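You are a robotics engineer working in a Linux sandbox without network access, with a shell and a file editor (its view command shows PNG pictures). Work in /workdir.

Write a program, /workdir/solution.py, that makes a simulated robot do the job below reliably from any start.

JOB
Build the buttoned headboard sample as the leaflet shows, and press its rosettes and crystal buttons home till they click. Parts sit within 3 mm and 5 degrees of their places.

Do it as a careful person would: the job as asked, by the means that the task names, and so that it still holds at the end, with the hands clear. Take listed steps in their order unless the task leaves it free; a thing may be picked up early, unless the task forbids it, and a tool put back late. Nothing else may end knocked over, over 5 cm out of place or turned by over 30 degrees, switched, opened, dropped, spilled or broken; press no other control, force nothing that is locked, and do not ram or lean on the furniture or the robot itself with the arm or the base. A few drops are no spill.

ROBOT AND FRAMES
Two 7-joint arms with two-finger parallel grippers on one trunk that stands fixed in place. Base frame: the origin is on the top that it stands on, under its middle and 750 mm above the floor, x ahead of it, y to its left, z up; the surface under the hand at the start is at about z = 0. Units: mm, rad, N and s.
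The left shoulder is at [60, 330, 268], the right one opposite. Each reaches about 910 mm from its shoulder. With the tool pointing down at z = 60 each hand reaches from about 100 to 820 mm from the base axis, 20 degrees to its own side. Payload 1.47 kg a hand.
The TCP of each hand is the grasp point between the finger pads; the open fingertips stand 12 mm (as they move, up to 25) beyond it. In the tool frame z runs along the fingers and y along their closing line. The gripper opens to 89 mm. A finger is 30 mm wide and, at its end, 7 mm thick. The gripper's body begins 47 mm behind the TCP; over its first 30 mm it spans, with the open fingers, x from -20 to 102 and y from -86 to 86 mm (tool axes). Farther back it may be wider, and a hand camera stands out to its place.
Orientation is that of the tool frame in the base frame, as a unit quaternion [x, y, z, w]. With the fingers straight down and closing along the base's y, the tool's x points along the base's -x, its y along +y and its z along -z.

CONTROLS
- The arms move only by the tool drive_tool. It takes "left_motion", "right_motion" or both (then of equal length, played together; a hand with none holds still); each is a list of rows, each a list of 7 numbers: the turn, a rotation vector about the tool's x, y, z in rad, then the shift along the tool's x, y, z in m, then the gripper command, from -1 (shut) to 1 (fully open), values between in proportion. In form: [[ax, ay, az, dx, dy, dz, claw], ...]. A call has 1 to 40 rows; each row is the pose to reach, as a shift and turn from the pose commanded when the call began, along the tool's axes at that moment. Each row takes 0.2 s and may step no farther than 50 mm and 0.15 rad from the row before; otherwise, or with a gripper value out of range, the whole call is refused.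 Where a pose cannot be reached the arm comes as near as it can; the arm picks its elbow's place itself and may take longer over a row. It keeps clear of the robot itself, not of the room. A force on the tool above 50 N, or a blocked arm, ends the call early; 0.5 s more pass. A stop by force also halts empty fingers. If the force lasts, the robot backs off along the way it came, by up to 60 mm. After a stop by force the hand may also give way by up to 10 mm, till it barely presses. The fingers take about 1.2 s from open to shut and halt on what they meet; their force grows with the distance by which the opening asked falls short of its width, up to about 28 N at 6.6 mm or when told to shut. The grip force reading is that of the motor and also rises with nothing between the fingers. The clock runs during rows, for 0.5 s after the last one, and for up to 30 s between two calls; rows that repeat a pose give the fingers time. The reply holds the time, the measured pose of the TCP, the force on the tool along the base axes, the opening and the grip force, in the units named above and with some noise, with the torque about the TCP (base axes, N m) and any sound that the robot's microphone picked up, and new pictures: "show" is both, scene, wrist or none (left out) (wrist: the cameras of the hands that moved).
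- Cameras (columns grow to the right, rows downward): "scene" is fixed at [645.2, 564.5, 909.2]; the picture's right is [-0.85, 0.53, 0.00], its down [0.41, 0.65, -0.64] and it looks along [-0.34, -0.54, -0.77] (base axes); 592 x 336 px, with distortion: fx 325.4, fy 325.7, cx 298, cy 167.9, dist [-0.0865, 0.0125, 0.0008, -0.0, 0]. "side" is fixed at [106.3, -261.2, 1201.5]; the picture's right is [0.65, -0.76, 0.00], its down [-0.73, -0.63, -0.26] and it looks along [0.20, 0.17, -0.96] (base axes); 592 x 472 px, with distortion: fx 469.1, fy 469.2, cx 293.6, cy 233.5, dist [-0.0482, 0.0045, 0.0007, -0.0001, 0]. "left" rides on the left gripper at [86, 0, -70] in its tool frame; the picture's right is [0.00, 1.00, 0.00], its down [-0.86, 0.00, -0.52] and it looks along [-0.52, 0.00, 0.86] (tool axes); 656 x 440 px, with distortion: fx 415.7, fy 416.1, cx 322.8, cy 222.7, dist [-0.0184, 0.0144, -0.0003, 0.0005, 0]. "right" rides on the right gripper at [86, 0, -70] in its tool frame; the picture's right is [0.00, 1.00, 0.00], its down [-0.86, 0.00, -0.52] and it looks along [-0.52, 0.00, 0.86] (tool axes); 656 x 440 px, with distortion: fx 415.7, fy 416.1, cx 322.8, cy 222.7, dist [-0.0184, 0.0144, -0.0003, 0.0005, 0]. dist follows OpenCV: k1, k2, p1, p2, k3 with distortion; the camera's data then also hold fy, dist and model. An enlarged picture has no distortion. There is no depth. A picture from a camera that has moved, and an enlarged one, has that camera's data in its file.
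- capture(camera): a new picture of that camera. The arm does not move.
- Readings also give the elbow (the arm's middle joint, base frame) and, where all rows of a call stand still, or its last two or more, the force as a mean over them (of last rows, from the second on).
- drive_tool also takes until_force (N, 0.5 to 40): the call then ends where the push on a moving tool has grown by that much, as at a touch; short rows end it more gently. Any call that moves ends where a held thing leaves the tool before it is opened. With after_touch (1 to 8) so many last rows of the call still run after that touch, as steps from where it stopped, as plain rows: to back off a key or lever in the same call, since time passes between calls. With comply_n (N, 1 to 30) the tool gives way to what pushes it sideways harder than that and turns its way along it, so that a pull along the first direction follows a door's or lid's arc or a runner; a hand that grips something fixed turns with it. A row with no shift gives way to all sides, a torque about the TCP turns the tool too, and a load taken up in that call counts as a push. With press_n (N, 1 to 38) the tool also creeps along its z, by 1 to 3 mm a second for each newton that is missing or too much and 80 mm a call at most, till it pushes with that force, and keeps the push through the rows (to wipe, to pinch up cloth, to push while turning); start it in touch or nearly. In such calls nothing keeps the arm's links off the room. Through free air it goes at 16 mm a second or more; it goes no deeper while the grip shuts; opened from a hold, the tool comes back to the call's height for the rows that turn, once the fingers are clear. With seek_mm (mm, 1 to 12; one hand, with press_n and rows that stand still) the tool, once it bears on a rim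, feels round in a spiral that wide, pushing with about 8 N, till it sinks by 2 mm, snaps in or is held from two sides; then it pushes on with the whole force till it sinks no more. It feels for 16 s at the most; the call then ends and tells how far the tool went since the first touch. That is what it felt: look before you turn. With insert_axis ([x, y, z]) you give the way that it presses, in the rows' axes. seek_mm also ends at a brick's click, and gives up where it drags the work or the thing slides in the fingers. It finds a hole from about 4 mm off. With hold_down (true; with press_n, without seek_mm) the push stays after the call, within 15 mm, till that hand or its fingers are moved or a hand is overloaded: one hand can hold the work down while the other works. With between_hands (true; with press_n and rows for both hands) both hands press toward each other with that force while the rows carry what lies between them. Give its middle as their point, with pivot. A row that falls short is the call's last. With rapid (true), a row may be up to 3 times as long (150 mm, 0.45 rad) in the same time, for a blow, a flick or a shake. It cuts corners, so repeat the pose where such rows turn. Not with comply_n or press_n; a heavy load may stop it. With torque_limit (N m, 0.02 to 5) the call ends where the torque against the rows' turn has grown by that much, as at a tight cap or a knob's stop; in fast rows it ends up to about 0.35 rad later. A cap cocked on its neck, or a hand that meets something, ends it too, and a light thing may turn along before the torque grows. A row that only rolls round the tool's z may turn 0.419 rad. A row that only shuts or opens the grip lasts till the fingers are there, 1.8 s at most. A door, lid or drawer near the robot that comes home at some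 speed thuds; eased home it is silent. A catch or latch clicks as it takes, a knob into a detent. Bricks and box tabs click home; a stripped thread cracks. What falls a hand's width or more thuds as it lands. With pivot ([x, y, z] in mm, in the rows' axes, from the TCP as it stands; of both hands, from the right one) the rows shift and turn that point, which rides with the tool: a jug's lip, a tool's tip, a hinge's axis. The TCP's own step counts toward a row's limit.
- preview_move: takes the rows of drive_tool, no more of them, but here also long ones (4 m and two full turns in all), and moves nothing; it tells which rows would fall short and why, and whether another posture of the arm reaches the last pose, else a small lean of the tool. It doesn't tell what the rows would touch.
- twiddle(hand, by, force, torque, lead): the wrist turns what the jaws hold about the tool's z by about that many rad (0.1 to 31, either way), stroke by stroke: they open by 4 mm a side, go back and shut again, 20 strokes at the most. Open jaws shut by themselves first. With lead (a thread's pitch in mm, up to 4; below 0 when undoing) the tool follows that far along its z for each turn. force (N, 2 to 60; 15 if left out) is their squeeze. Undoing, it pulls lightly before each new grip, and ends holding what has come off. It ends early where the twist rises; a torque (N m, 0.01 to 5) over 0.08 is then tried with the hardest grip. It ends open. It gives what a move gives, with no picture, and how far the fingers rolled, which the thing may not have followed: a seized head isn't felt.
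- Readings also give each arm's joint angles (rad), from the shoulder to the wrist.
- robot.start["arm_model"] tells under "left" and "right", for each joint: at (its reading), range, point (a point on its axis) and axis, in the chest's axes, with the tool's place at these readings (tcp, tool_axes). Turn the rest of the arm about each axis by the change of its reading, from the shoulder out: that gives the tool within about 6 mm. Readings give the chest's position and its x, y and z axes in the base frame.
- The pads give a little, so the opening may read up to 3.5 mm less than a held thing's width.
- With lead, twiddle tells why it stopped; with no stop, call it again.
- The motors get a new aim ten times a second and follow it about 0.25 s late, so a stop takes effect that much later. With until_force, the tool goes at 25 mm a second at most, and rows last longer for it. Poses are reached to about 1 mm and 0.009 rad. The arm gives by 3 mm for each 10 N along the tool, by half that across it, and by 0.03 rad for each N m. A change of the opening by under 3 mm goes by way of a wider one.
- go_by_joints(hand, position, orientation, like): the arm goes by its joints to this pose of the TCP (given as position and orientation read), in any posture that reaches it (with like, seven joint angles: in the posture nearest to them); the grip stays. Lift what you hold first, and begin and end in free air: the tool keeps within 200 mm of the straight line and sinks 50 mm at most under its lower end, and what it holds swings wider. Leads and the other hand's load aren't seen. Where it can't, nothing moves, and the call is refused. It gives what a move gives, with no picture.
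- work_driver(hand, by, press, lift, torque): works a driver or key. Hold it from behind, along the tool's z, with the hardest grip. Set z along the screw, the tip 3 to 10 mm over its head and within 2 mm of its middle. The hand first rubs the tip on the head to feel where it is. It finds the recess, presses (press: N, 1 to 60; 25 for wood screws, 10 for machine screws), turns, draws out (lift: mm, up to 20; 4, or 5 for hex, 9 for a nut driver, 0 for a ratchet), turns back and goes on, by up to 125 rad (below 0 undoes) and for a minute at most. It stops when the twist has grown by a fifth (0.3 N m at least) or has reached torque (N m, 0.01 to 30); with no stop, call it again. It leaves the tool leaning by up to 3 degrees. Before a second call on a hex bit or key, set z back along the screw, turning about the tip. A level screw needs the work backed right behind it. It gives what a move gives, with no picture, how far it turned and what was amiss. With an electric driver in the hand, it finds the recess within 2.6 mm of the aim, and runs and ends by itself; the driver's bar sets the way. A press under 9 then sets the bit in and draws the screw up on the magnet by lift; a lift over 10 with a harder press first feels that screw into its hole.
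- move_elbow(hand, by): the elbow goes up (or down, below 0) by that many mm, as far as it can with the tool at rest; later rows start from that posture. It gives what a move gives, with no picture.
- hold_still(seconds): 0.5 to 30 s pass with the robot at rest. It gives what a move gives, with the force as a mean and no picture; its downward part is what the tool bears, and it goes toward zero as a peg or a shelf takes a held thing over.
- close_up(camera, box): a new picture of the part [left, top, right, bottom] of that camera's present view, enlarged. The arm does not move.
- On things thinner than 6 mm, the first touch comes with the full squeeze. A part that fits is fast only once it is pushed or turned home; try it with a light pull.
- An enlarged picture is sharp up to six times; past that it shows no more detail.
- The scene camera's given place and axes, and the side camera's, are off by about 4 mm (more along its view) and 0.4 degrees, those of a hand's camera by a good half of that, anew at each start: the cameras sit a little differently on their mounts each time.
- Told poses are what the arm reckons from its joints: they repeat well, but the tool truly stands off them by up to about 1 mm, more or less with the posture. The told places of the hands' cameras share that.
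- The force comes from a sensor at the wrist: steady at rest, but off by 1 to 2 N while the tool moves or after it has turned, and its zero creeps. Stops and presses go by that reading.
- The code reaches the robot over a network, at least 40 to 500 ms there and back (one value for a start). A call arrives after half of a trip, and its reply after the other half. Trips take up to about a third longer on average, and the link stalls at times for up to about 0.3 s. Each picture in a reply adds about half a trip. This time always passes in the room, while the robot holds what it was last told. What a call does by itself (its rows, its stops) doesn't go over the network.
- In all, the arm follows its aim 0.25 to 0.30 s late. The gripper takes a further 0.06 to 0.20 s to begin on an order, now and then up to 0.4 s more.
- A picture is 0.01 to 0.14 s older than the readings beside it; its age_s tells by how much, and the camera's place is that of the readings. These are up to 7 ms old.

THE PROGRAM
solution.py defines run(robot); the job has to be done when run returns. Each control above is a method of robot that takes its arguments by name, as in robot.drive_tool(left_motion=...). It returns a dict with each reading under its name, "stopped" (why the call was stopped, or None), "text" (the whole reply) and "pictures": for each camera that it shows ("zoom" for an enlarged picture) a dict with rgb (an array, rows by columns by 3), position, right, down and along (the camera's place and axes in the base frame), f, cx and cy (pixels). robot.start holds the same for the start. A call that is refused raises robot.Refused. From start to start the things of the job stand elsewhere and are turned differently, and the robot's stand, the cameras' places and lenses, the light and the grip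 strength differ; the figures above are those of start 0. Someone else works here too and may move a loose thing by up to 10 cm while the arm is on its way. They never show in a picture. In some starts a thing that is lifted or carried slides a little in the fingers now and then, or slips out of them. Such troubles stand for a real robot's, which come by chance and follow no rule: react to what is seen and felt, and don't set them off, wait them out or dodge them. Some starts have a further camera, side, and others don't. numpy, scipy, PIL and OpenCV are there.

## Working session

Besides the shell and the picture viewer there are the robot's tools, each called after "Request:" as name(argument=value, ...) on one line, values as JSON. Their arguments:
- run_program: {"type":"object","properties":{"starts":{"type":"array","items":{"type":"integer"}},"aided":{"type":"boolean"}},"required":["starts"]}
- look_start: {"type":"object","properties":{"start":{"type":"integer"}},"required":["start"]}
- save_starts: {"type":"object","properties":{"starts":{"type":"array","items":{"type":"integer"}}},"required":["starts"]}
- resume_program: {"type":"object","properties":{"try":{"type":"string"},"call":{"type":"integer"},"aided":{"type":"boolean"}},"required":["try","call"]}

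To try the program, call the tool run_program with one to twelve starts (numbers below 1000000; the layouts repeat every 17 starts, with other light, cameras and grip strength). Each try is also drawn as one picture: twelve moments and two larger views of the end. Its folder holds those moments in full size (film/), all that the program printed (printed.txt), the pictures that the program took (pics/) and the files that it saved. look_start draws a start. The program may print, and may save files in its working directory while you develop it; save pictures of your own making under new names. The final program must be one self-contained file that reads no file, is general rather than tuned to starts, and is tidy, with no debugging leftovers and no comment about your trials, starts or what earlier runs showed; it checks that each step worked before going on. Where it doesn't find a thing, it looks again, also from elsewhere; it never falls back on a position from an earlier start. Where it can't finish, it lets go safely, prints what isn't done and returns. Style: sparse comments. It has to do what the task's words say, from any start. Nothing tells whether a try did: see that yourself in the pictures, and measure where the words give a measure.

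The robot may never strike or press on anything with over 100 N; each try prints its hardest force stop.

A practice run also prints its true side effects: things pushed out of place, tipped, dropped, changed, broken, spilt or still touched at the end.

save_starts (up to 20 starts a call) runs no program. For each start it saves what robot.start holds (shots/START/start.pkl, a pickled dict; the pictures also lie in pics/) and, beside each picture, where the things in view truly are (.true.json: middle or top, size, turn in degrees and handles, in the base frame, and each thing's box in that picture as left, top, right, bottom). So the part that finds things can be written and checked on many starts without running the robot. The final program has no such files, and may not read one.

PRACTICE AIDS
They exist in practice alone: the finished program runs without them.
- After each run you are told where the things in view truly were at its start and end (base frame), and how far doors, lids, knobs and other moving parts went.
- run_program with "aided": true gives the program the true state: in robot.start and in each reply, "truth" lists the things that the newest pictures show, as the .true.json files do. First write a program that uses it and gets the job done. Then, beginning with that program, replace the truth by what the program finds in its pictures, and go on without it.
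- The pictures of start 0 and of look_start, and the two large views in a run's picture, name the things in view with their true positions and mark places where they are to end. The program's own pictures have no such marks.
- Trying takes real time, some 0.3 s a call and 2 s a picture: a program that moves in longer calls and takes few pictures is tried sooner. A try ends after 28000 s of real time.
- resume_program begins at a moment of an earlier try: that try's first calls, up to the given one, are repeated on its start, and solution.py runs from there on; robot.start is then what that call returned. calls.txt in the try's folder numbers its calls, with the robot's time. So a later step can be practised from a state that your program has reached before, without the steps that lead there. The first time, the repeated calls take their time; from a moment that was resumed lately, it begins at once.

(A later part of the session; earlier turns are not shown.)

```bash
cd /workdir; sed -n 1,330p dev/src/j_*.py
```

```text
# ---------------------------------------------------------------- the job

SPIRAL = [np.sqrt(k) * np.array([np.cos(2.4 * k - 2.4), np.sin(2.4 * k - 2.4)]) for k in range(1, 13)]


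class Stuck(Exception):
    """The job can't go on."""


class Job:
    def __init__(self, robot):
        self.robot, self.sounds = robot, []
        self.hands = [Hand(robot, name, self.sounds) for name in ('left', 'right')]
        self.board = self.holder = self.leaflet = self.lost = None
        self.loose, self.seated, self.barred = [], {}, []

    # ------------------------------------------------------------ what is where

    @property
    def room(self):
        """What stands round the work, with the walls behind the leaflet and beside the table."""
        back = self.leaflet.T[0, 3] + 190 if self.leaflet else 680
        side = min(-700, self.board.T[1, 3] - 850) if self.board else -700
        walls = [Part('wall', flat(back, 0)), Part('wall', flat(0, side, 0, -PI / 2))]
        return ROBOT + walls + [part for part in (self.leaflet, self.holder) if part]

    @property
    def work(self):
        """The board with all that is on it."""
        if not self.board:
            return []
        dowels = [Part('dowel', self.board.T @ flat(x, y)) for x, y in DOWELS]
        return [self.board] + dowels + [Part(part.kind, self.board.T @ part.T) for part in self.seated.values()]

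    @property
    def missing(self):
        kinds = [seat.kind for seat in SEATS if seat not in self.seated]
        for part in self.loose + [hand.load for hand in self.hands if hand.load]:
            kinds.remove(part.kind)
        return kinds

    def spare(self, kind):
        return [part for part in self.loose if part.kind == kind]

    def free_seats(self, kind):
        return [seat for seat in SEATS if seat.kind == kind and seat not in self.seated]

    def things(self, without=None):
        return [part for part in self.room + self.work + self.loose if part is not without and part.kind != 'wall']

    def obstacles(self, without=None):
        return Obstacles([part for part in self.room + self.work + self.loose if part is not without])

    @property
    def surroundings(self):
        """All that an arm must keep clear of, apart from the robot itself."""
        return Obstacles(self.room[len(ROBOT):] + self.work + self.loose)

    def travel(self, hand, T, posture):
        """Brings the hand to T, with the other one out of the way."""
        for other in self.hands:
            if other is not hand:
                self.park(other)
        if not hand.travel(self.surroundings, T, posture):
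            raise Setback('no free way')

    def park(self, hand):
        if not hand.parked:
            self.rise(hand)
            T = hand.station(95 if hand.side > 0 else 40, 425, 130, 330)
            hand.parked = hand.travel(self.surroundings, T, hand.arm.best_posture(T)[0])

    def rise(self, hand):
        if hand.T[2, 3] < TRAVEL_HEIGHT - 10 or COLUMNS.hand_gap(hand.T, 44) < 10:
            hand.move(*way_out(hand.T)[1:], until_force=15)

    # ------------------------------------------------------------ looking round

    def survey(self, low, high, skip=()):
        """Pictures that together show the table between the corners, from two sides where they can."""
        spots = lattice(zip((*low, 25), (*high, 25)), 20)
        reach = np.min([np.linalg.norm(spots[:, :2] - hand.arm.shoulder[:2], axis=1) for hand in self.hands], 0)
        spots = spots[(reach < 790) & (reach > 75) & (np.linalg.norm(spots[:, :2], axis=1) > 60)]
        obstacles, stops, shows = self.obstacles(), [], []
        for hand in self.hands:
            for _, T, posture in hand.lookouts:
                if obstacles.hand_gap(T, 0) > 15 and not any(np.allclose(T, view.tool, atol=5) for view in skip):
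                    stops.append((hand, T, posture))
                    shows.append(in_sight(T @ MOUNT, spots))
        shows, chosen = np.array(shows, float), []
        for turn in range(60):
            count = shows[chosen].sum(0)
            gain = shows @ np.select([count == 0, count == 1, count == 2], [1.0, 0.3, 0.05], 0)
            if gain.max() > min(18, len(spots) / 12):
                chosen.append(gain.argmax())
            elif chosen and turn < 40:
                chosen.pop(0)
        views = []
        for hand, T, posture in (stops[i] for i in sorted(chosen)):
            try:
                if not hand.load:
                    hand.open_to(2)
                self.travel(hand, T, posture)
                views.append(hand.look())
            except Setback:
                continue
        trace('survey', len(views))  #dbg
        return views

    def looks_round(self, hands, place, height):
        """Pictures of a place from this high, each from a side that is as new as can be."""
        obstacles, options, yaws = self.obstacles(), [], []
        for hand, yaw, back, more in product(hands, np.arange(12) * PI / 6, (30, 80, 130), (0, 70)):
            T = pose((*place[:2] - back * np.array([np.cos(yaw), np.sin(yaw)]), height + more), downward(yaw))
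            posture, strain = hand.arm.best_posture(T)
            if strain < 1.5 and obstacles.hand_gap(T, 89) > 25 and unblocked(T @ MOUNT, place[None])[0]:
                options.append((back / 300 + more / 150 + strain / 3, hand, yaw, T, posture))
        while options:
            options.sort(key=lambda o: min([abs(wrap(o[2] - yaw)) for yaw in yaws], default=0) - o[0] - 0.3 * o[1].parked)
            _, hand, yaw, T, posture = options.pop()
            try:
                self.travel(hand, T, posture)
            except Setback:
                continue
            yaws.append(yaw)
            if not hand.load:
                hand.open_to(FULL_OPENING)
            yield hand.look()

    def calibrate(self, hand):
        """Finds how the hand's camera truly sits, from three looks at the board's holes."""
        marks = np.array([(x, y, BOARD_TOP) for x, y in SOCKETS + DOWELS])
        views, seen = [], []
        for view in islice(self.looks_round([hand], self.board.middle, 190), 8):
            board = Part('board', fit([view], [self.board], (9, 9, 0, 0, 0, 0.04))[0] @ self.board.T)
            D, share, _ = fit([view], [board], (3, 3, 5, 0.01, 0.01, 0.01))
            views.append(view)
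            if share > 0.55:
                uv = view.pix(apply(D @ board.T, marks))
                shown = sample(view.clear, uv)[:, 0] > 0.99
                seen.append((view, marks[shown], uv[shown]))
                if len(seen) == 3:
                    break
        if len(seen) < 2:
            raise Setback("the board can't be made out from near")

        def errors(x):
            hand.offset[:] = twist(x[:6])
            T = self.board.T @ flat(x[6], x[7], 0, x[8])
            return np.concatenate([(view.pix(apply(T, P)) - uv).ravel() for view, P, uv in seen] + [x[:3] / 10, x[3:6] / 0.02])

        x = least_squares(errors, np.zeros(9), x_scale=[1, 1, 1, 0.003, 0.003, 0.003, 1, 1, 0.01]).x
        hand.offset[:] = twist(x[:6])
        trace('calibrated', hand.name, x[:3], x[3:6] * 1000, np.sqrt((errors(x) ** 2).mean()))  #dbg
        self.board.T = self.board.T @ flat(x[6], x[7], 0, x[8])
        return views

    def table(self):
        if not self.board:
            return (-40, -720), (800, 900)
        return (-40, self.board.T[1, 3] - 640), (self.leaflet.T[0, 3] + 150, self.board.T[1, 3] + 640)

    def take_stock(self, views, low, high):
        """Adds the missing parts that the pictures show."""
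        for family in (('pink pad', 'teal pad'), ('stile', 'rail'), ('rosette',), ('button',)):
            wanted = [kind for kind in self.missing if kind in family]
            for part in find(views, wanted, self.things(), low, high) if wanted else ():
                if part.score > 0.3 and part.kind in self.missing:
                    in_holder = self.holder and Obstacles([self.holder]).gap(apply(part.T, [(0, 0, 12)])) < 0
                    self.loose.append(Part(part.kind, raised(part.T, 6 if in_holder else 0)))
                (0.27 < part.score < 0.45) and trace('  found', part.kind, part.middle, round(part.score, 2), part.score > 0.3)  #dbg

    def first_look(self):
        views = []
        for _ in range(2):
            views += self.survey((200, -300), (620, 480), views)
            boards = find(views, ['board'], ROBOT, (0, -700), (800, 900))
            if boards and boards[0].score > 0.35:
                break
        else:
            raise Setback("the board isn't to be seen")
        self.board = boards[0]
        self.leaflet = find_leaflet(views, self.board)
        for hand in self.hands[::-1]:
            views += self.calibrate(hand)
        views += self.survey(*self.table())
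        self.holder = next((part for part in find(views, ['holder'], self.things(), *self.table()) if part.score > 0.3), None)
        trace('board', self.board.T[:3, 3], yaw_of(self.board.T), 'leaflet', self.leaflet.T[:3, 3], 'holder', self.holder and self.holder.middle)  #dbg
        self.take_stock(views, *self.table())
        tried = []
        for kind in self.missing:
            self.follow_up(kind, views, *self.table(), tried)

    def study(self, guess):
        """Finds from several near looks how a part lies, whichever way that is; None if there is no such part."""
        small = guess.kind in ROUND
        views = list(islice(self.looks_round(self.hands, guess.middle, guess.middle[2] + (130 if small else 190)), 4))
        if len(views) < 2:
            return None
        if small:
            nearer = suspects(views, guess.kind, self.things(), guess.middle[:2] - 60, guess.middle[:2] + 60)
            guess = next((other for other in nearer if apart(other.T, guess.T) < 28), guess)
        part, around = (any_round_pose if small else any_long_pose)(views, guess, self.things()), self.obstacles()
        borne = part.lowest < 4 or around.gap(apply(part.T, part.shape.cloud)) < 8
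        trace('study', guess.kind, guess.middle, '%.2f ->' % guess.score, part.middle, 'lean %.2f low %.1f score %.2f' % (part.lean, part.lowest, part.score), borne, len(views))  #dbg
        if part.score < 0.38 or part.lowest < -5 or not borne or around.gap(part.middle[None]) < 1:
            return None
        part.studied = True
        return part.moved(part.middle, least_turn(part.T[:3, 2], (0, 0, 1))) if part.lean < 0.07 else part

    def follow_up(self, kind, views, low, high, tried):
        """Takes a near look at the likeliest places that the pictures show; gives the part, if one lies there."""
        likely = [guess for guess in suspects(views, kind, self.things(), low, high)
                  if guess.score > 0.3 and all(other.kind != kind or apart(guess.T, other.T) > 20 for other in tried)]
        trace('suspects', kind, [(guess.middle, round(float(guess.score), 2)) for guess in likely[:4]])  #dbg
        for guess in likely[:3]:
            tried.append(guess)
            part = self.study(guess)
            if part:
                self.loose.append(part)
                return part

    def search(self, kind, near=None):
        """Looks for a part round the place where it was lost and, if no other is left, all over the table."""
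        areas, views, tried = [] if self.spare(kind) else [self.table()] * 2, [], []
        if near is not None:
            reach, (low, high) = 190 + SHAPES[kind].size[0] / 2, self.table()
            areas.insert(0, (np.maximum(low, near[:2] - reach), np.minimum(high, near[:2] + reach)))
        for low, high in areas:
            known = len(self.loose)
            views += self.survey(low, high, views)
            self.check_board(views)
            part = self.follow_up(kind, views, low, high, tried)
            if part:
                return self.adopt(part)
            self.take_stock(views, low, high)
            if any(part.kind == kind for part in self.loose[known:]):
                return
        if not self.spare(kind):
            raise Stuck(f'no further {kind} is to be found')

    def adopt(self, part):
        """A part that has fallen into a seat only needs pressing."""
        local = Part(part.kind, inv(self.board.T) @ part.T)
        for seat in self.free_seats(part.kind):
            askew = part.kind not in ROUND and abs(np.sin(yaw_of(local.T) - yaw_of(seat.T))) > 0.04
            if apart(local.T, seat.T) < 3 and local.T[2, 3] < seat.T[2, 3] + 12 and local.lean < 0.2 and not askew:
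                home = Part(seat.kind, seat.T)
                if self.press(None, home):
                    self.loose.remove(part)
                    self.seated[seat] = home

    # ------------------------------------------------------------ taking a part

    def choose(self, kind):
        """The next part to take and its seat: fallen ones first, and by way of the table if they can't go there directly."""
        spare = self.spare(kind)
        fallen = [part for part in spare if part.studied]
        for parts in filter(None, (fallen, [part for part in spare if part not in fallen])):
            plan, seat = self.pair_up(parts, self.free_seats(kind))
            aside = self.aside(parts) if not plan or plan.cost > 7 else None
            if aside and (not plan or aside.cost + 5 < plan.cost):
                return aside, None
            if plan:
                return plan, seat
        if self.barred:
            self.barred.clear()
            return self.choose(kind)
        near = Obstacles(spare)
        blockers = [other for other in self.loose if other.kind != kind and near.gap(apply(other.T, other.shape.cloud)) < 25]
        return self.aside(blockers), None

    def aside(self, parts):
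        """A plan to lay one of the parts on a free spot."""
        for part in parts:
            obstacles = self.obstacles(part)
            plan = best_plan(self.hands, part, obstacles, obstacles, self.rests(part.kind, obstacles), self.barred)
            if plan:
                return plan

    def pair_up(self, parts, seats):
        """Shares the seats out among the parts by reach, and plans for the pair that is easiest now."""
        efforts = np.array([[min(hand.effort(part.middle) + hand.effort(place) for hand in self.hands)
                             + np.linalg.norm(part.middle - place) / 1000
                             for place in (apply(self.board.T, seat.middle) for seat in seats)] for part in parts])
        shared = sorted(zip(*linear_sum_assignment(efforts)), key=lambda pair: efforts[pair])
        plans = []
        for i, j in shared + [(i, efforts[i].argmin()) for i, j in shared if j != efforts[i].argmin()]:
            around = Obstacles(self.room + [other for other in self.loose if other is not parts[i]])
            plan = best_plan(self.hands, parts[i], self.obstacles(parts[i]), around, seat_goals(self.board, seats[j]), self.barred)
            if plan:
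                plans.append((plan.cost + 3 * ((i, j) not in shared), plan, seats[j]))
                if plan.cost < 1.5:
                    break
        return min(plans, key=lambda option: option[0], default=(0, None, None))[1:]

    def rests(self, kind, obstacles):
        """Goals on those spots of the table that are clear of other things and handy for both arms."""
        y = self.board.T[1, 3]
        grid = lattice(((200, self.leaflet.T[0, 3] - 80), (y - 480, y + 480), (15, 15)), 25)
        room = obstacles.distances(grid, slice(None)).min(0)
        efforts = np.sort([[hand.effort(p) for hand in self.hands] for p in grid]) @ (1, 0.05)
        spots = []
        for i in np.argsort(efforts - np.minimum(room, 70 + SHAPES[kind].size[0] / 3) / 25):
            if len(spots) < 6 and all(np.linalg.norm(grid[i, :2] - spot) > 70 for spot in spots):
                spots.append(grid[i, :2])
        return rest_goals(self.hands, obstacles, kind, spots)

    def lose(self, part, why):
        """Forgets where the part is; gives the setback that has it looked for."""
        self.loose.remove(part)
        return Setback(why, part)

    def locate(self, view, part, lengthwise=True):
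        """Fits a loose part to a near picture; one that has been studied may be hard to see from here."""
        if part.kind == 'button':
            axes, shifts = axes_near(part.T[:3, 2], 0.55, 0.08), lattice(((-8, 8), (-8, 8), (0, 0)), 0.5)
            seen = follow_button(view, part, axes, shifts, self.things(part))
            fits = seen.score > 0.13 and seen.T[:3, 2] @ part.T[:3, 2] > np.cos(0.2)
        else:
            span = (7 * lengthwise, 7, 0, 0, 0, 0 if part.kind in ROUND else 0.05)
            D, share, _ = fit([view], [part], span, self.things(part), pose(part.middle, rz(yaw_of(part.T))))
            seen = Part(part.kind, D @ part.T, share)
            fits = seen.score > 0.4
        trace('locate', part.kind, seen.middle, 'moved', seen.middle - part.middle, 'score %.2f alike %.2f' % (seen.score, resemblance(view, view.clear, seen, 0.2)), fits)  #dbg
        if fits and resemblance(view, view.clear, seen, 0.2) > 0.3:
            part.T = seen.T
        elif not part.studied:
            raise self.lose(part, f"the {part.kind} isn't as it was")
```

```bash
cd /workdir; sed -n 331,660p dev/src/j_*.py; cat dev/debug.py; cat dev/x_slip.py
```

```text
    def over_end(self, hand, part, T):
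        """The pose T, moved along a bar till the camera looks straight down on its end; None where there is no room."""
        along = part.T[:3, 0] * np.sign(part.T[:3, 0] @ T[:3, 0])
        end, obstacles = part.middle + along * part.shape.size[0] / 2, self.obstacles()
        for shift in range(0, 150, 10):
            U = pose(shift * along) @ T
            if obstacles.hand_gap(U, round(hand.opening)) < 5:
                return None
            _, down, ahead = apply(inv(U @ MOUNT), end)
            if down > -0.45 * ahead:
                return U if hand.reaches(U) else None

    def pick(self, plan):
        hand, part = plan.hand, plan.part

        def way():
            return way_out(part.T @ inv(plan.grip))

        def approach(*poses, step=5.0):
            if hand.move(*poses, step=step, until_force=5):
                raise self.lose(part, f'the hand met something on its way to the {part.kind}')

        trace('pick', hand.name, part.kind, part.middle, 'cost %.1f' % plan.cost, 'tilt %.2f' % np.arccos(min(1, -way()[0][2, 2])), 'lean %.2f' % part.lean, plan.width, plan.opening, plan.posture)  #dbg
        self.barred.append((hand, way()[0]))
        self.travel(hand, way()[3], plan.posture)
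        hand.open_to(plan.opening)
        self.locate(hand.look(), part)
        if not hand.reaches(*way()[2::-1]):
            raise Setback(f"the arm can't get down to the {part.kind}")
        over_end = self.over_end(hand, part, way()[2]) if part.kind in BARS else None
        if over_end is not None:
            approach(over_end)
            self.locate(hand.look(), part)
        approach(*way()[2:0:-1])
        self.locate(hand.look(), part, part.kind not in BARS)
        hand.settle(way()[1], 1.0)
        approach(way()[0], step=2.5)
        grip = inv(hand.T) @ part.T
        trace('at grasp', (inv(way()[0]) @ hand.T)[:3, 3])  #dbg
        hand.open_to(0)
        if abs(hand.opening - plan.width + 1) > 3:
            hand.open_to(plan.opening)
            raise self.lose(part, f'the fingers missed the {part.kind}')
        self.loose.remove(part)
        self.sounds.clear()
        hand.load, hand.width = Part(part.kind, centred(part.kind, grip)), plan.width
        if hand.move(way()[1], step=5, until_force=12):
            hand.lay_down()
            raise Setback(f'the {part.kind} caught on something', part)
        self.barred.pop()
        if hand.move(*way()[2:], until_force=12):
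            raise Setback(f'the {part.kind} met something on its way')

    def sweep(self, kind):
        """Pushes a part that lies hemmed in to where the fingers have room for it."""
        for part in self.spare(kind) if kind in ROUND else ():
            found = best_sweep(self.hands, part, self.obstacles(part))
            if found:
                break
        else:
            raise Stuck(f'no hand gets at a {kind}')
        hand, start, way, posture = found
        trace('sweep', hand.name, part.middle, start[:3, 3], way)  #dbg
        hand.open_to(0)
        self.travel(hand, way_out(start)[3], posture)
        hand.move(way_out(start)[2], until_force=5)
        hand.settle(way_out(start)[2], 1.0)
        if not hand.move(start, step=2.5, until_force=3):
            hand.move(pose(way) @ start, step=5, until_force=3)
        trace('swept', hand.T[:3, 3], hand.stopped)  #dbg
        self.loose.remove(part)
        self.lost = part.moved(part.middle + (hand.T - start)[:3, 3] * (1, 1, 0))

    # ------------------------------------------------------------ seating a part

    def track(self, view, hiding=(), strictness=1.0):
        """The board's pose as this picture has it, or None."""
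        work, frame = self.work, pose(view.tool[:3, 3] * (1, 1, 0))
        D, share, count = fit([view], work, (4, 4, 2, 0.008, 0.008, 0.015), work + self.loose + list(hiding), frame)
        T = D @ self.board.T
        trace('track', T[:3, 3] - self.board.T[:3, 3], turn_between(self.board.T, T) * 1000, 'share %.2f n %d' % (share, count))  #dbg
        if share > strictness * (0.62 if self.free_seats('pink pad') else 0.48):
            self.board.T = flat(*T[:2, 3], 0, yaw_of(T))
            return T

    def check_board(self, views):
        """Finds the work anew if the pictures show that it has been moved."""
        spots = apply(self.board.T, lattice(((-200, 200), (-230, 230), (20, 20)), 30))
        views = sorted((view for view in views if in_sight(view.T, spots).mean() > 0.3), key=lambda view: -in_sight(view.T, spots).sum())

        def fitted(T, views, count, span):
            parts = [Part(part.kind, T @ inv(self.board.T) @ part.T) for part in self.work if count or part.kind != 'dowel']
            D, share, _ = fit(views, parts if count else parts[:9], span, parts)
            return Part('board', D @ T, share)

        if not views:
            return False
        best = fitted(self.board.T, views[:2], True, (6, 6, 0, 0, 0, 0.03))
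        if best.score < 0.5:
            starts = product(range(-90, 91, 45), range(-90, 91, 45), (-0.25, 0, 0.25))
            rough = [fitted(self.board.T @ flat(x, y, 0, turn), views[:1], False, (24, 24, 0, 0, 0, 0.13)) for x, y, turn in starts]
            rough.sort(key=lambda board: -board.score)
            best = max((fitted(board.T, views[:2], True, (6, 6, 0, 0, 0, 0.03)) for board in rough[:4]), key=lambda board: board.score)
        trace('board again', best.T[:3, 3] - self.board.T[:3, 3], 'share %.2f' % best.score)  #dbg
        if best.score > 0.5:
            self.board.T = best.T
        return best.score > 0.5

    def find_board(self, hand):
        """Looks at the work from high above."""
        self.rise(hand)
        views, obstacles = [], self.obstacles()
        stops = [stop for stop in hand.lookouts if obstacles.hand_gap(stop[1], 0) > 15]
        spots = apply(self.board.T, lattice(((-200, 200), (-230, 230), (20, 20)), 30))
        for _, T, _ in sorted(stops, key=lambda stop: -in_sight(stop[1] @ MOUNT, spots).sum())[:30]:
            posture, strain = hand.arm.best_posture(T, like=hand.joints)
            if len(views) < 2 and strain < 3 and hand.travel(self.surroundings, T, posture):
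                views.append(hand.look())
        self.check_board(views)

    def carry(self, hand, goals, around, height):
        """Brings the load this high over the easiest of the goals, anew if it has swung; gives that goal and a picture."""
        for _ in range(3):
            grip = hand.load.T
            _, goal, posture = put_choice(hand.arm, hand.joints, around, grip, hand.width, goals(grip, hand.width))
            if goal is None:
                break
            self.travel(hand, way_out(goal @ inv(grip))[3], posture)
            if hand.move(raised(goal @ inv(grip), height), until_force=8, step=5):
                raise Setback(f'the {hand.load.kind} met something on its way')
            view = hand.look()
            seen = in_fingers(view, hand.load)
            trace('in hand', hand.load.kind, seen is not None and (Part(hand.load.kind, seen).middle - hand.load.middle, Rotation.from_matrix(seen[:3, :3] @ grip[:3, :3].T).as_rotvec() * 1000))  #dbg
            hand.load.T = grip if seen is None else seen
            if np.linalg.norm(turn_between(grip, hand.load.T)) < 0.1:
                return goal, view
            self.rise(hand)
        raise Setback(f"the {hand.load.kind} can't be put there as it is held")

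    def set_down(self, hand):
        """Lays the load on a free spot of the table, or failing that where it is."""
        kind, obstacles = hand.load.kind, self.obstacles()
        try:
            self.carry(hand, self.rests(kind, obstacles), obstacles, 30)
        except Setback:
            if not hand.load:
                raise
        self.lost = hand.held
        trace('set down', kind, self.lost.middle, 'lean %.2f slant %.2f' % (self.lost.lean, slant(hand.T)))  #dbg
        hand.lay_down()

    def aim(self, hand, seat):
        """Brings the load over its seat; gives the board's pose as seen from there, and the goal in the board's axes."""
        for strictness in (1.0, 0.85, 0.7):
            goal, view = self.carry(hand, seat_goals(self.board, seat), Obstacles(self.room + self.loose), ENTRY[seat.kind] + 40)
            local = inv(self.board.T) @ goal
            board = self.track(view, [Part(seat.kind, view.tool @ hand.load.T)], strictness)
            if board is not None:
                return board, local
            self.find_board(hand)
        raise Setback("the board can't be made out from near")

    def put(self, hand, seat):
        kind = seat.kind
        for _ in range(2):
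            board, local = self.aim(hand, seat)
            if self.insert(hand, kind, board @ local @ inv(hand.load.T), board[:3, :2] @ np.sign(seat.T[:2, 3])):
                break
            self.rise(hand)
        else:
            raise Setback(f"the {kind} won't go in")
        hand.release()
        part = Part(kind, local)
        seen = None if kind in ROUND else self.inspect(hand, part)
        if not seen and not self.press(hand, part):
            raise Setback(f"the {kind} isn't home", Part(kind, self.board.T @ local))
        self.seated[seat] = seen or part

    def insert(self, hand, kind, T, outward):
        """Lowers the load toward the tool pose T; where it lands on a flat, it tries the places round about."""
        release = release_height(kind, T, hand.width)
        T = pose(0.6 * outward * (kind in BARS)) @ T
        aim, level, pokes = T, np.inf, []
        hand.move(raised(T, ENTRY[kind] + 6), step=10, until_force=8)
        for _ in range(14):
            hand.settle(raised(aim, min(level, ENTRY[kind] + 1) + 4))
            hand.lower(T[2, 3] + release)
            height = hand.T[2, 3] - T[2, 3]
            trace('insert', kind, 'off', hand.T[:2, 3] - T[:2, 3], 'height %.1f release %.1f' % (height, release), height > release + 2)  #dbg
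            if kind in BARS and height < 7.5:
                return hand.bed(T[2, 3] + release, outward)
            if height < release + 2 and ('pad' not in kind or BOARD_TOP + height < FRAME_TOP - 1):
                return True
            if height < level - 5:
                inside = height < ENTRY[kind] - 5
                spacing = (0.6, 0.6) if inside or 'pad' in kind else (2.2, 1.0) if kind in BARS else (1.4, 1.4)
                middle = pose((*hand.T[:2, 3], T[2, 3]), T[:3, :3]) if np.isfinite(level) else T
                level, pokes = height, [flat(*T[:2, :2] @ (spacing * poke)) @ middle for poke in SPIRAL]
            if not pokes:
                break
            aim = pokes.pop(0)
            hand.move(raised(hand.T, max(level, height) + 5 - height), step=3)
        return False

    def inspect(self, hand, part):
        """Looks how a bar or pad sits; gives it in the board's axes if it is home, else None."""
        view = hand.look()
        board = self.track(view, [Part(part.kind, self.board.T @ part.T)])
        board = self.board.T if board is None else board
        D, share, _ = fit([view], [Part(part.kind, board @ part.T)], (3, 3, 4, 0.04, 0.04, 0.02), self.work)
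        seen = inv(board) @ D @ board @ part.T
        trace('inspect', part.kind, seen[:3, 3] - part.T[:3, 3], turn_between(part.T, seen) * 1000, 'share %.2f' % share, self.sounds)  #dbg
        if share > 0.65 and apart(seen, part.T) < 2.8 and seen[2, 3] < part.T[2, 3] + 1.5 and np.linalg.norm(turn_between(part.T, seen)) < 0.03:
            return Part(part.kind, flat(*seen[:2, 3], part.T[2, 3], yaw_of(seen)))

    def pressing_pose(self, part, yaw, tilt=0.0):
        """The tool's pose when the shut fingertips bear on the part's middle, with it home."""
        top = apply(self.board.T @ part.T, (0, 0, part.shape.size[2]))
        return pose(top, downward(yaw, tilt)) @ pose((-12 * np.sign(tilt), 0, -fingertip(0) - 3.5 * abs(tilt)))

    def come_to_press(self, part):
        """Brings the hand that reaches the part best over it; gives that hand and its yaw and tilt."""
        for hand in self.hands:
            self.rise(hand)
        around, options = Obstacles(self.room + [other for other in self.loose if apart(other.T, self.board.T @ part.T) > 5]), []
        for hand, yaw, tilt in product(self.hands, np.arange(12) * PI / 6, (0, -0.2, 0.2)):
            way = way_out(self.pressing_pose(part, yaw, tilt))
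            posture, strain = hand.arm.best_posture(way[3], way[0])
            if strain < 6:
                cost = strain + 8 * abs(tilt) + hand.effort(way[0][:3, 3]) + cramped(min(around.hand_gap(T, 0) for T in way))
                options.append((cost, hand, yaw, tilt, way, posture))
        for cost, hand, yaw, tilt, way, posture in sorted(options, key=lambda option: option[0])[:4]:
            if np.isfinite(cost):
                hand.open_to(44)
                self.travel(hand, way[3], posture)
                if hand.reaches(*way[2::-1]):
                    hand.move(way[2])
                    self.track(hand.look(), [Part(part.kind, self.board.T @ part.T)])
                    return hand, yaw, tilt
        raise Setback(f'no hand gets at the {part.kind} to press it', Part(part.kind, self.board.T @ part.T))

    def press(self, hand, part):
        """Presses the part with shut fingertips, of this hand if it has room; tells whether it is home."""
        T = self.pressing_pose(part, yaw_of(hand.T) + PI) if hand else None
        if not hand or Obstacles(self.room + self.loose).hand_gap(T, 0) < 5 or not hand.reaches(raised(T, 18), raised(T, -3)):
            hand, yaw, tilt = self.come_to_press(part)
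            T = self.pressing_pose(part, yaw, tilt)
        hand.open_to(0)
        hand.move(raised(T, 22), until_force=8, step=10)
        for force in (10, 18):
            hand.settle(raised(T, 16), 1.0)
            touched = hand.move(raised(T, -8), step=1, until_force=force)
            height = hand.T[2, 3] - T[2, 3]
            trace('press', 'height %.1f' % height, touched, self.sounds)  #dbg
            hand.move(raised(hand.T, 12), step=5)
            clicked, level = self.sounds[-1:] == ['snap'], -3 < height < (1 if part.kind in ROUND else 2)
            if touched and (clicked or level and force > 10):
                self.sounds.clear()
                return True
        return False

    # ------------------------------------------------------------ the whole job

    def advance(self, kind):
        """Takes the next step toward seating a part of this kind."""
        for hand in self.hands:
            self.rise(hand)
        holding = [hand for hand in self.hands if hand.load]
        if holding:
            self.set_down(holding[0])
        elif self.lost and self.lost.kind in self.missing:
            lost, self.lost = self.lost, None
            self.search(lost.kind, lost.middle)
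        elif not self.spare(kind):
            self.search(kind)
        else:
            plan, seat = self.choose(kind)
            if not plan:
                return self.sweep(kind)
            self.pick(plan)
            if seat:
                self.put(plan.hand, seat)

    def fill(self, kind):
        """Seats one more part of this kind."""
        free = len(self.free_seats(kind))
        for _ in range(24):
            try:
                self.advance(kind)
            except (Setback, self.robot.Refused) as setback:
                print(f'{kind}: {setback}')
                trace('SETBACK')  #dbg
                self.lost = getattr(setback, 'lost', None) or self.lost
            if len(self.free_seats(kind)) < free:
                return
        raise Stuck(f"a {kind} can't be seated")

    def withdraw(self):
        """Lets go of what is still held and takes the hands away."""
        for hand in self.hands:
            with suppress(Setback, self.robot.Refused):
                if hand.load:
                    self.set_down(hand)
        for hand in self.hands:
            with suppress(Setback, self.robot.Refused):
                self.park(hand)


def run(robot):
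    job = Job(robot)
    try:
        job.first_look()
        for seat in SEATS:
            job.fill(seat.kind)
    except (Stuck, Setback, robot.Refused) as reason:
        print(f'Stopped: {reason}.')
    job.withdraw()
    left = Counter(seat.kind for seat in SEATS if seat not in job.seated)
    print('Not seated: ' + ', '.join(f'{count} x {kind}' for kind, count in left.items()) if left else 'The headboard is built.')


# ---- dev only
import pickle, sys
np.set_printoptions(precision=1, suppress=True, linewidth=200)
_state = {'calls': 0, 'clock': 0}
_fits = []
_out = open('trace.txt', 'w'); _print = print
def print(*a):
    _print(*a, file=_out); _out.flush()
def trace(*a):
    print(f"[{_state['calls']}]", *a)
class _Spy:
    def __init__(s, r): s.r = r; s.start = r.start; s.Refused = r.Refused
    def __getattr__(s, n):
        def f(**kw):
            o = getattr(s.r, n)(**kw); _state['calls'] += 1; _state['reply'] = o
            if o.get('heard'): trace('HEARD', o['heard'])
            st = o.get('stopped')
            if st and 'seek_mm' not in kw and ('until_force' not in kw or 'as much as was asked' not in st): trace('STOPPED', n, st[:200])
            return o
        return f
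_look = Hand.look
def _looked(hand):
    v = _look(hand); v.id = _state['calls']; o = _state['reply']; p = dict(o['pictures'][hand.name])
    p['rgb'] = cv2.imencode('.jpg', p['rgb'][..., ::-1], [cv2.IMWRITE_JPEG_QUALITY, 97, cv2.IMWRITE_JPEG_SAMPLING_FACTOR, cv2.IMWRITE_JPEG_SAMPLING_FACTOR_444])[1]
    _views[v.id] = (hand.name, p, hand.opening, o.get('truth')); _offsets[hand.name] = hand.offset
    return v
_views, _offsets = {}, {}
Hand.look = _looked
_fit = fit
def fit(views, parts, span, others=(), frame=None, search=True):
    out = _fit(views, parts, span, others, frame, search)
    who = sys._getframe(1).f_code.co_name
    if who not in ('confirm', 'find_leaflet', 'calibrate', 'find_board'):
        _fits.append((_state['calls'], who, [v.id for v in views], [(p.kind, p.T.copy()) for p in parts], span, [(p.kind, p.T.copy()) for p in others], frame, out))
    return out
_run = run
def run(robot):
    import time; t0 = time.process_time()
    try:
        _run(_Spy(robot)); print('cpu %.0f' % (time.process_time() - t0))
    finally:
        pickle.dump((_views, _offsets, _fits), open('log.pkl', 'wb'))


import os
_start = int(os.getcwd().split('start')[-1]); _rng = np.random.default_rng(_start)
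_P = {'stile': 0.2, 'rail': 0.2, 'rosette': 0.3, 'pink pad': 0.2, 'teal pad': 0.2, 'button': 0.35}; _left = [6]
_pick, _swing = Job.pick, Hand.swing
def _picked(job, plan):
    _pick(job, plan)
    plan.hand.doomed = _left[0] > 0 and not plan.part.studied and _rng.random() < _P[plan.part.kind]
def _swung(hand, T, posture):
    if hand.load and getattr(hand, 'doomed', 0):
        hand.doomed = False; _left[0] -= 1; f = _rng.choice([0, _rng.random(), _rng.random(), 1])
        q = hand.joints + f * (posture - hand.joints); _, _, R, p = (v[0] for v in hand.arm.joints_at(q[None]))
        d = unit(T[:3, 3] - hand.T[:3, 3]) * 25 * (0 < f < 1)
        if f: _swing(hand, pose(p, R), q)
        rows = hand.rows([pose(d) @ hand.T], 10)
        for r in rows: r[6] = min(1, 2 * (hand.width + 12) / 89 - 1)
        trace('FORCED DROP', hand.load.kind, hand.T[:3, 3], 'f %.2f' % f)
        load, hand.load = hand.load, None
        hand.read(hand.robot.drive_tool(**{hand.name + '_motion': rows + rows[-1:] * 3}))
        hand.load = load; hand.move(hand.T)
        trace('NOT DROPPED')
    return _swing(hand, T, posture)
Job.pick, Hand.swing = _picked, _swung
```

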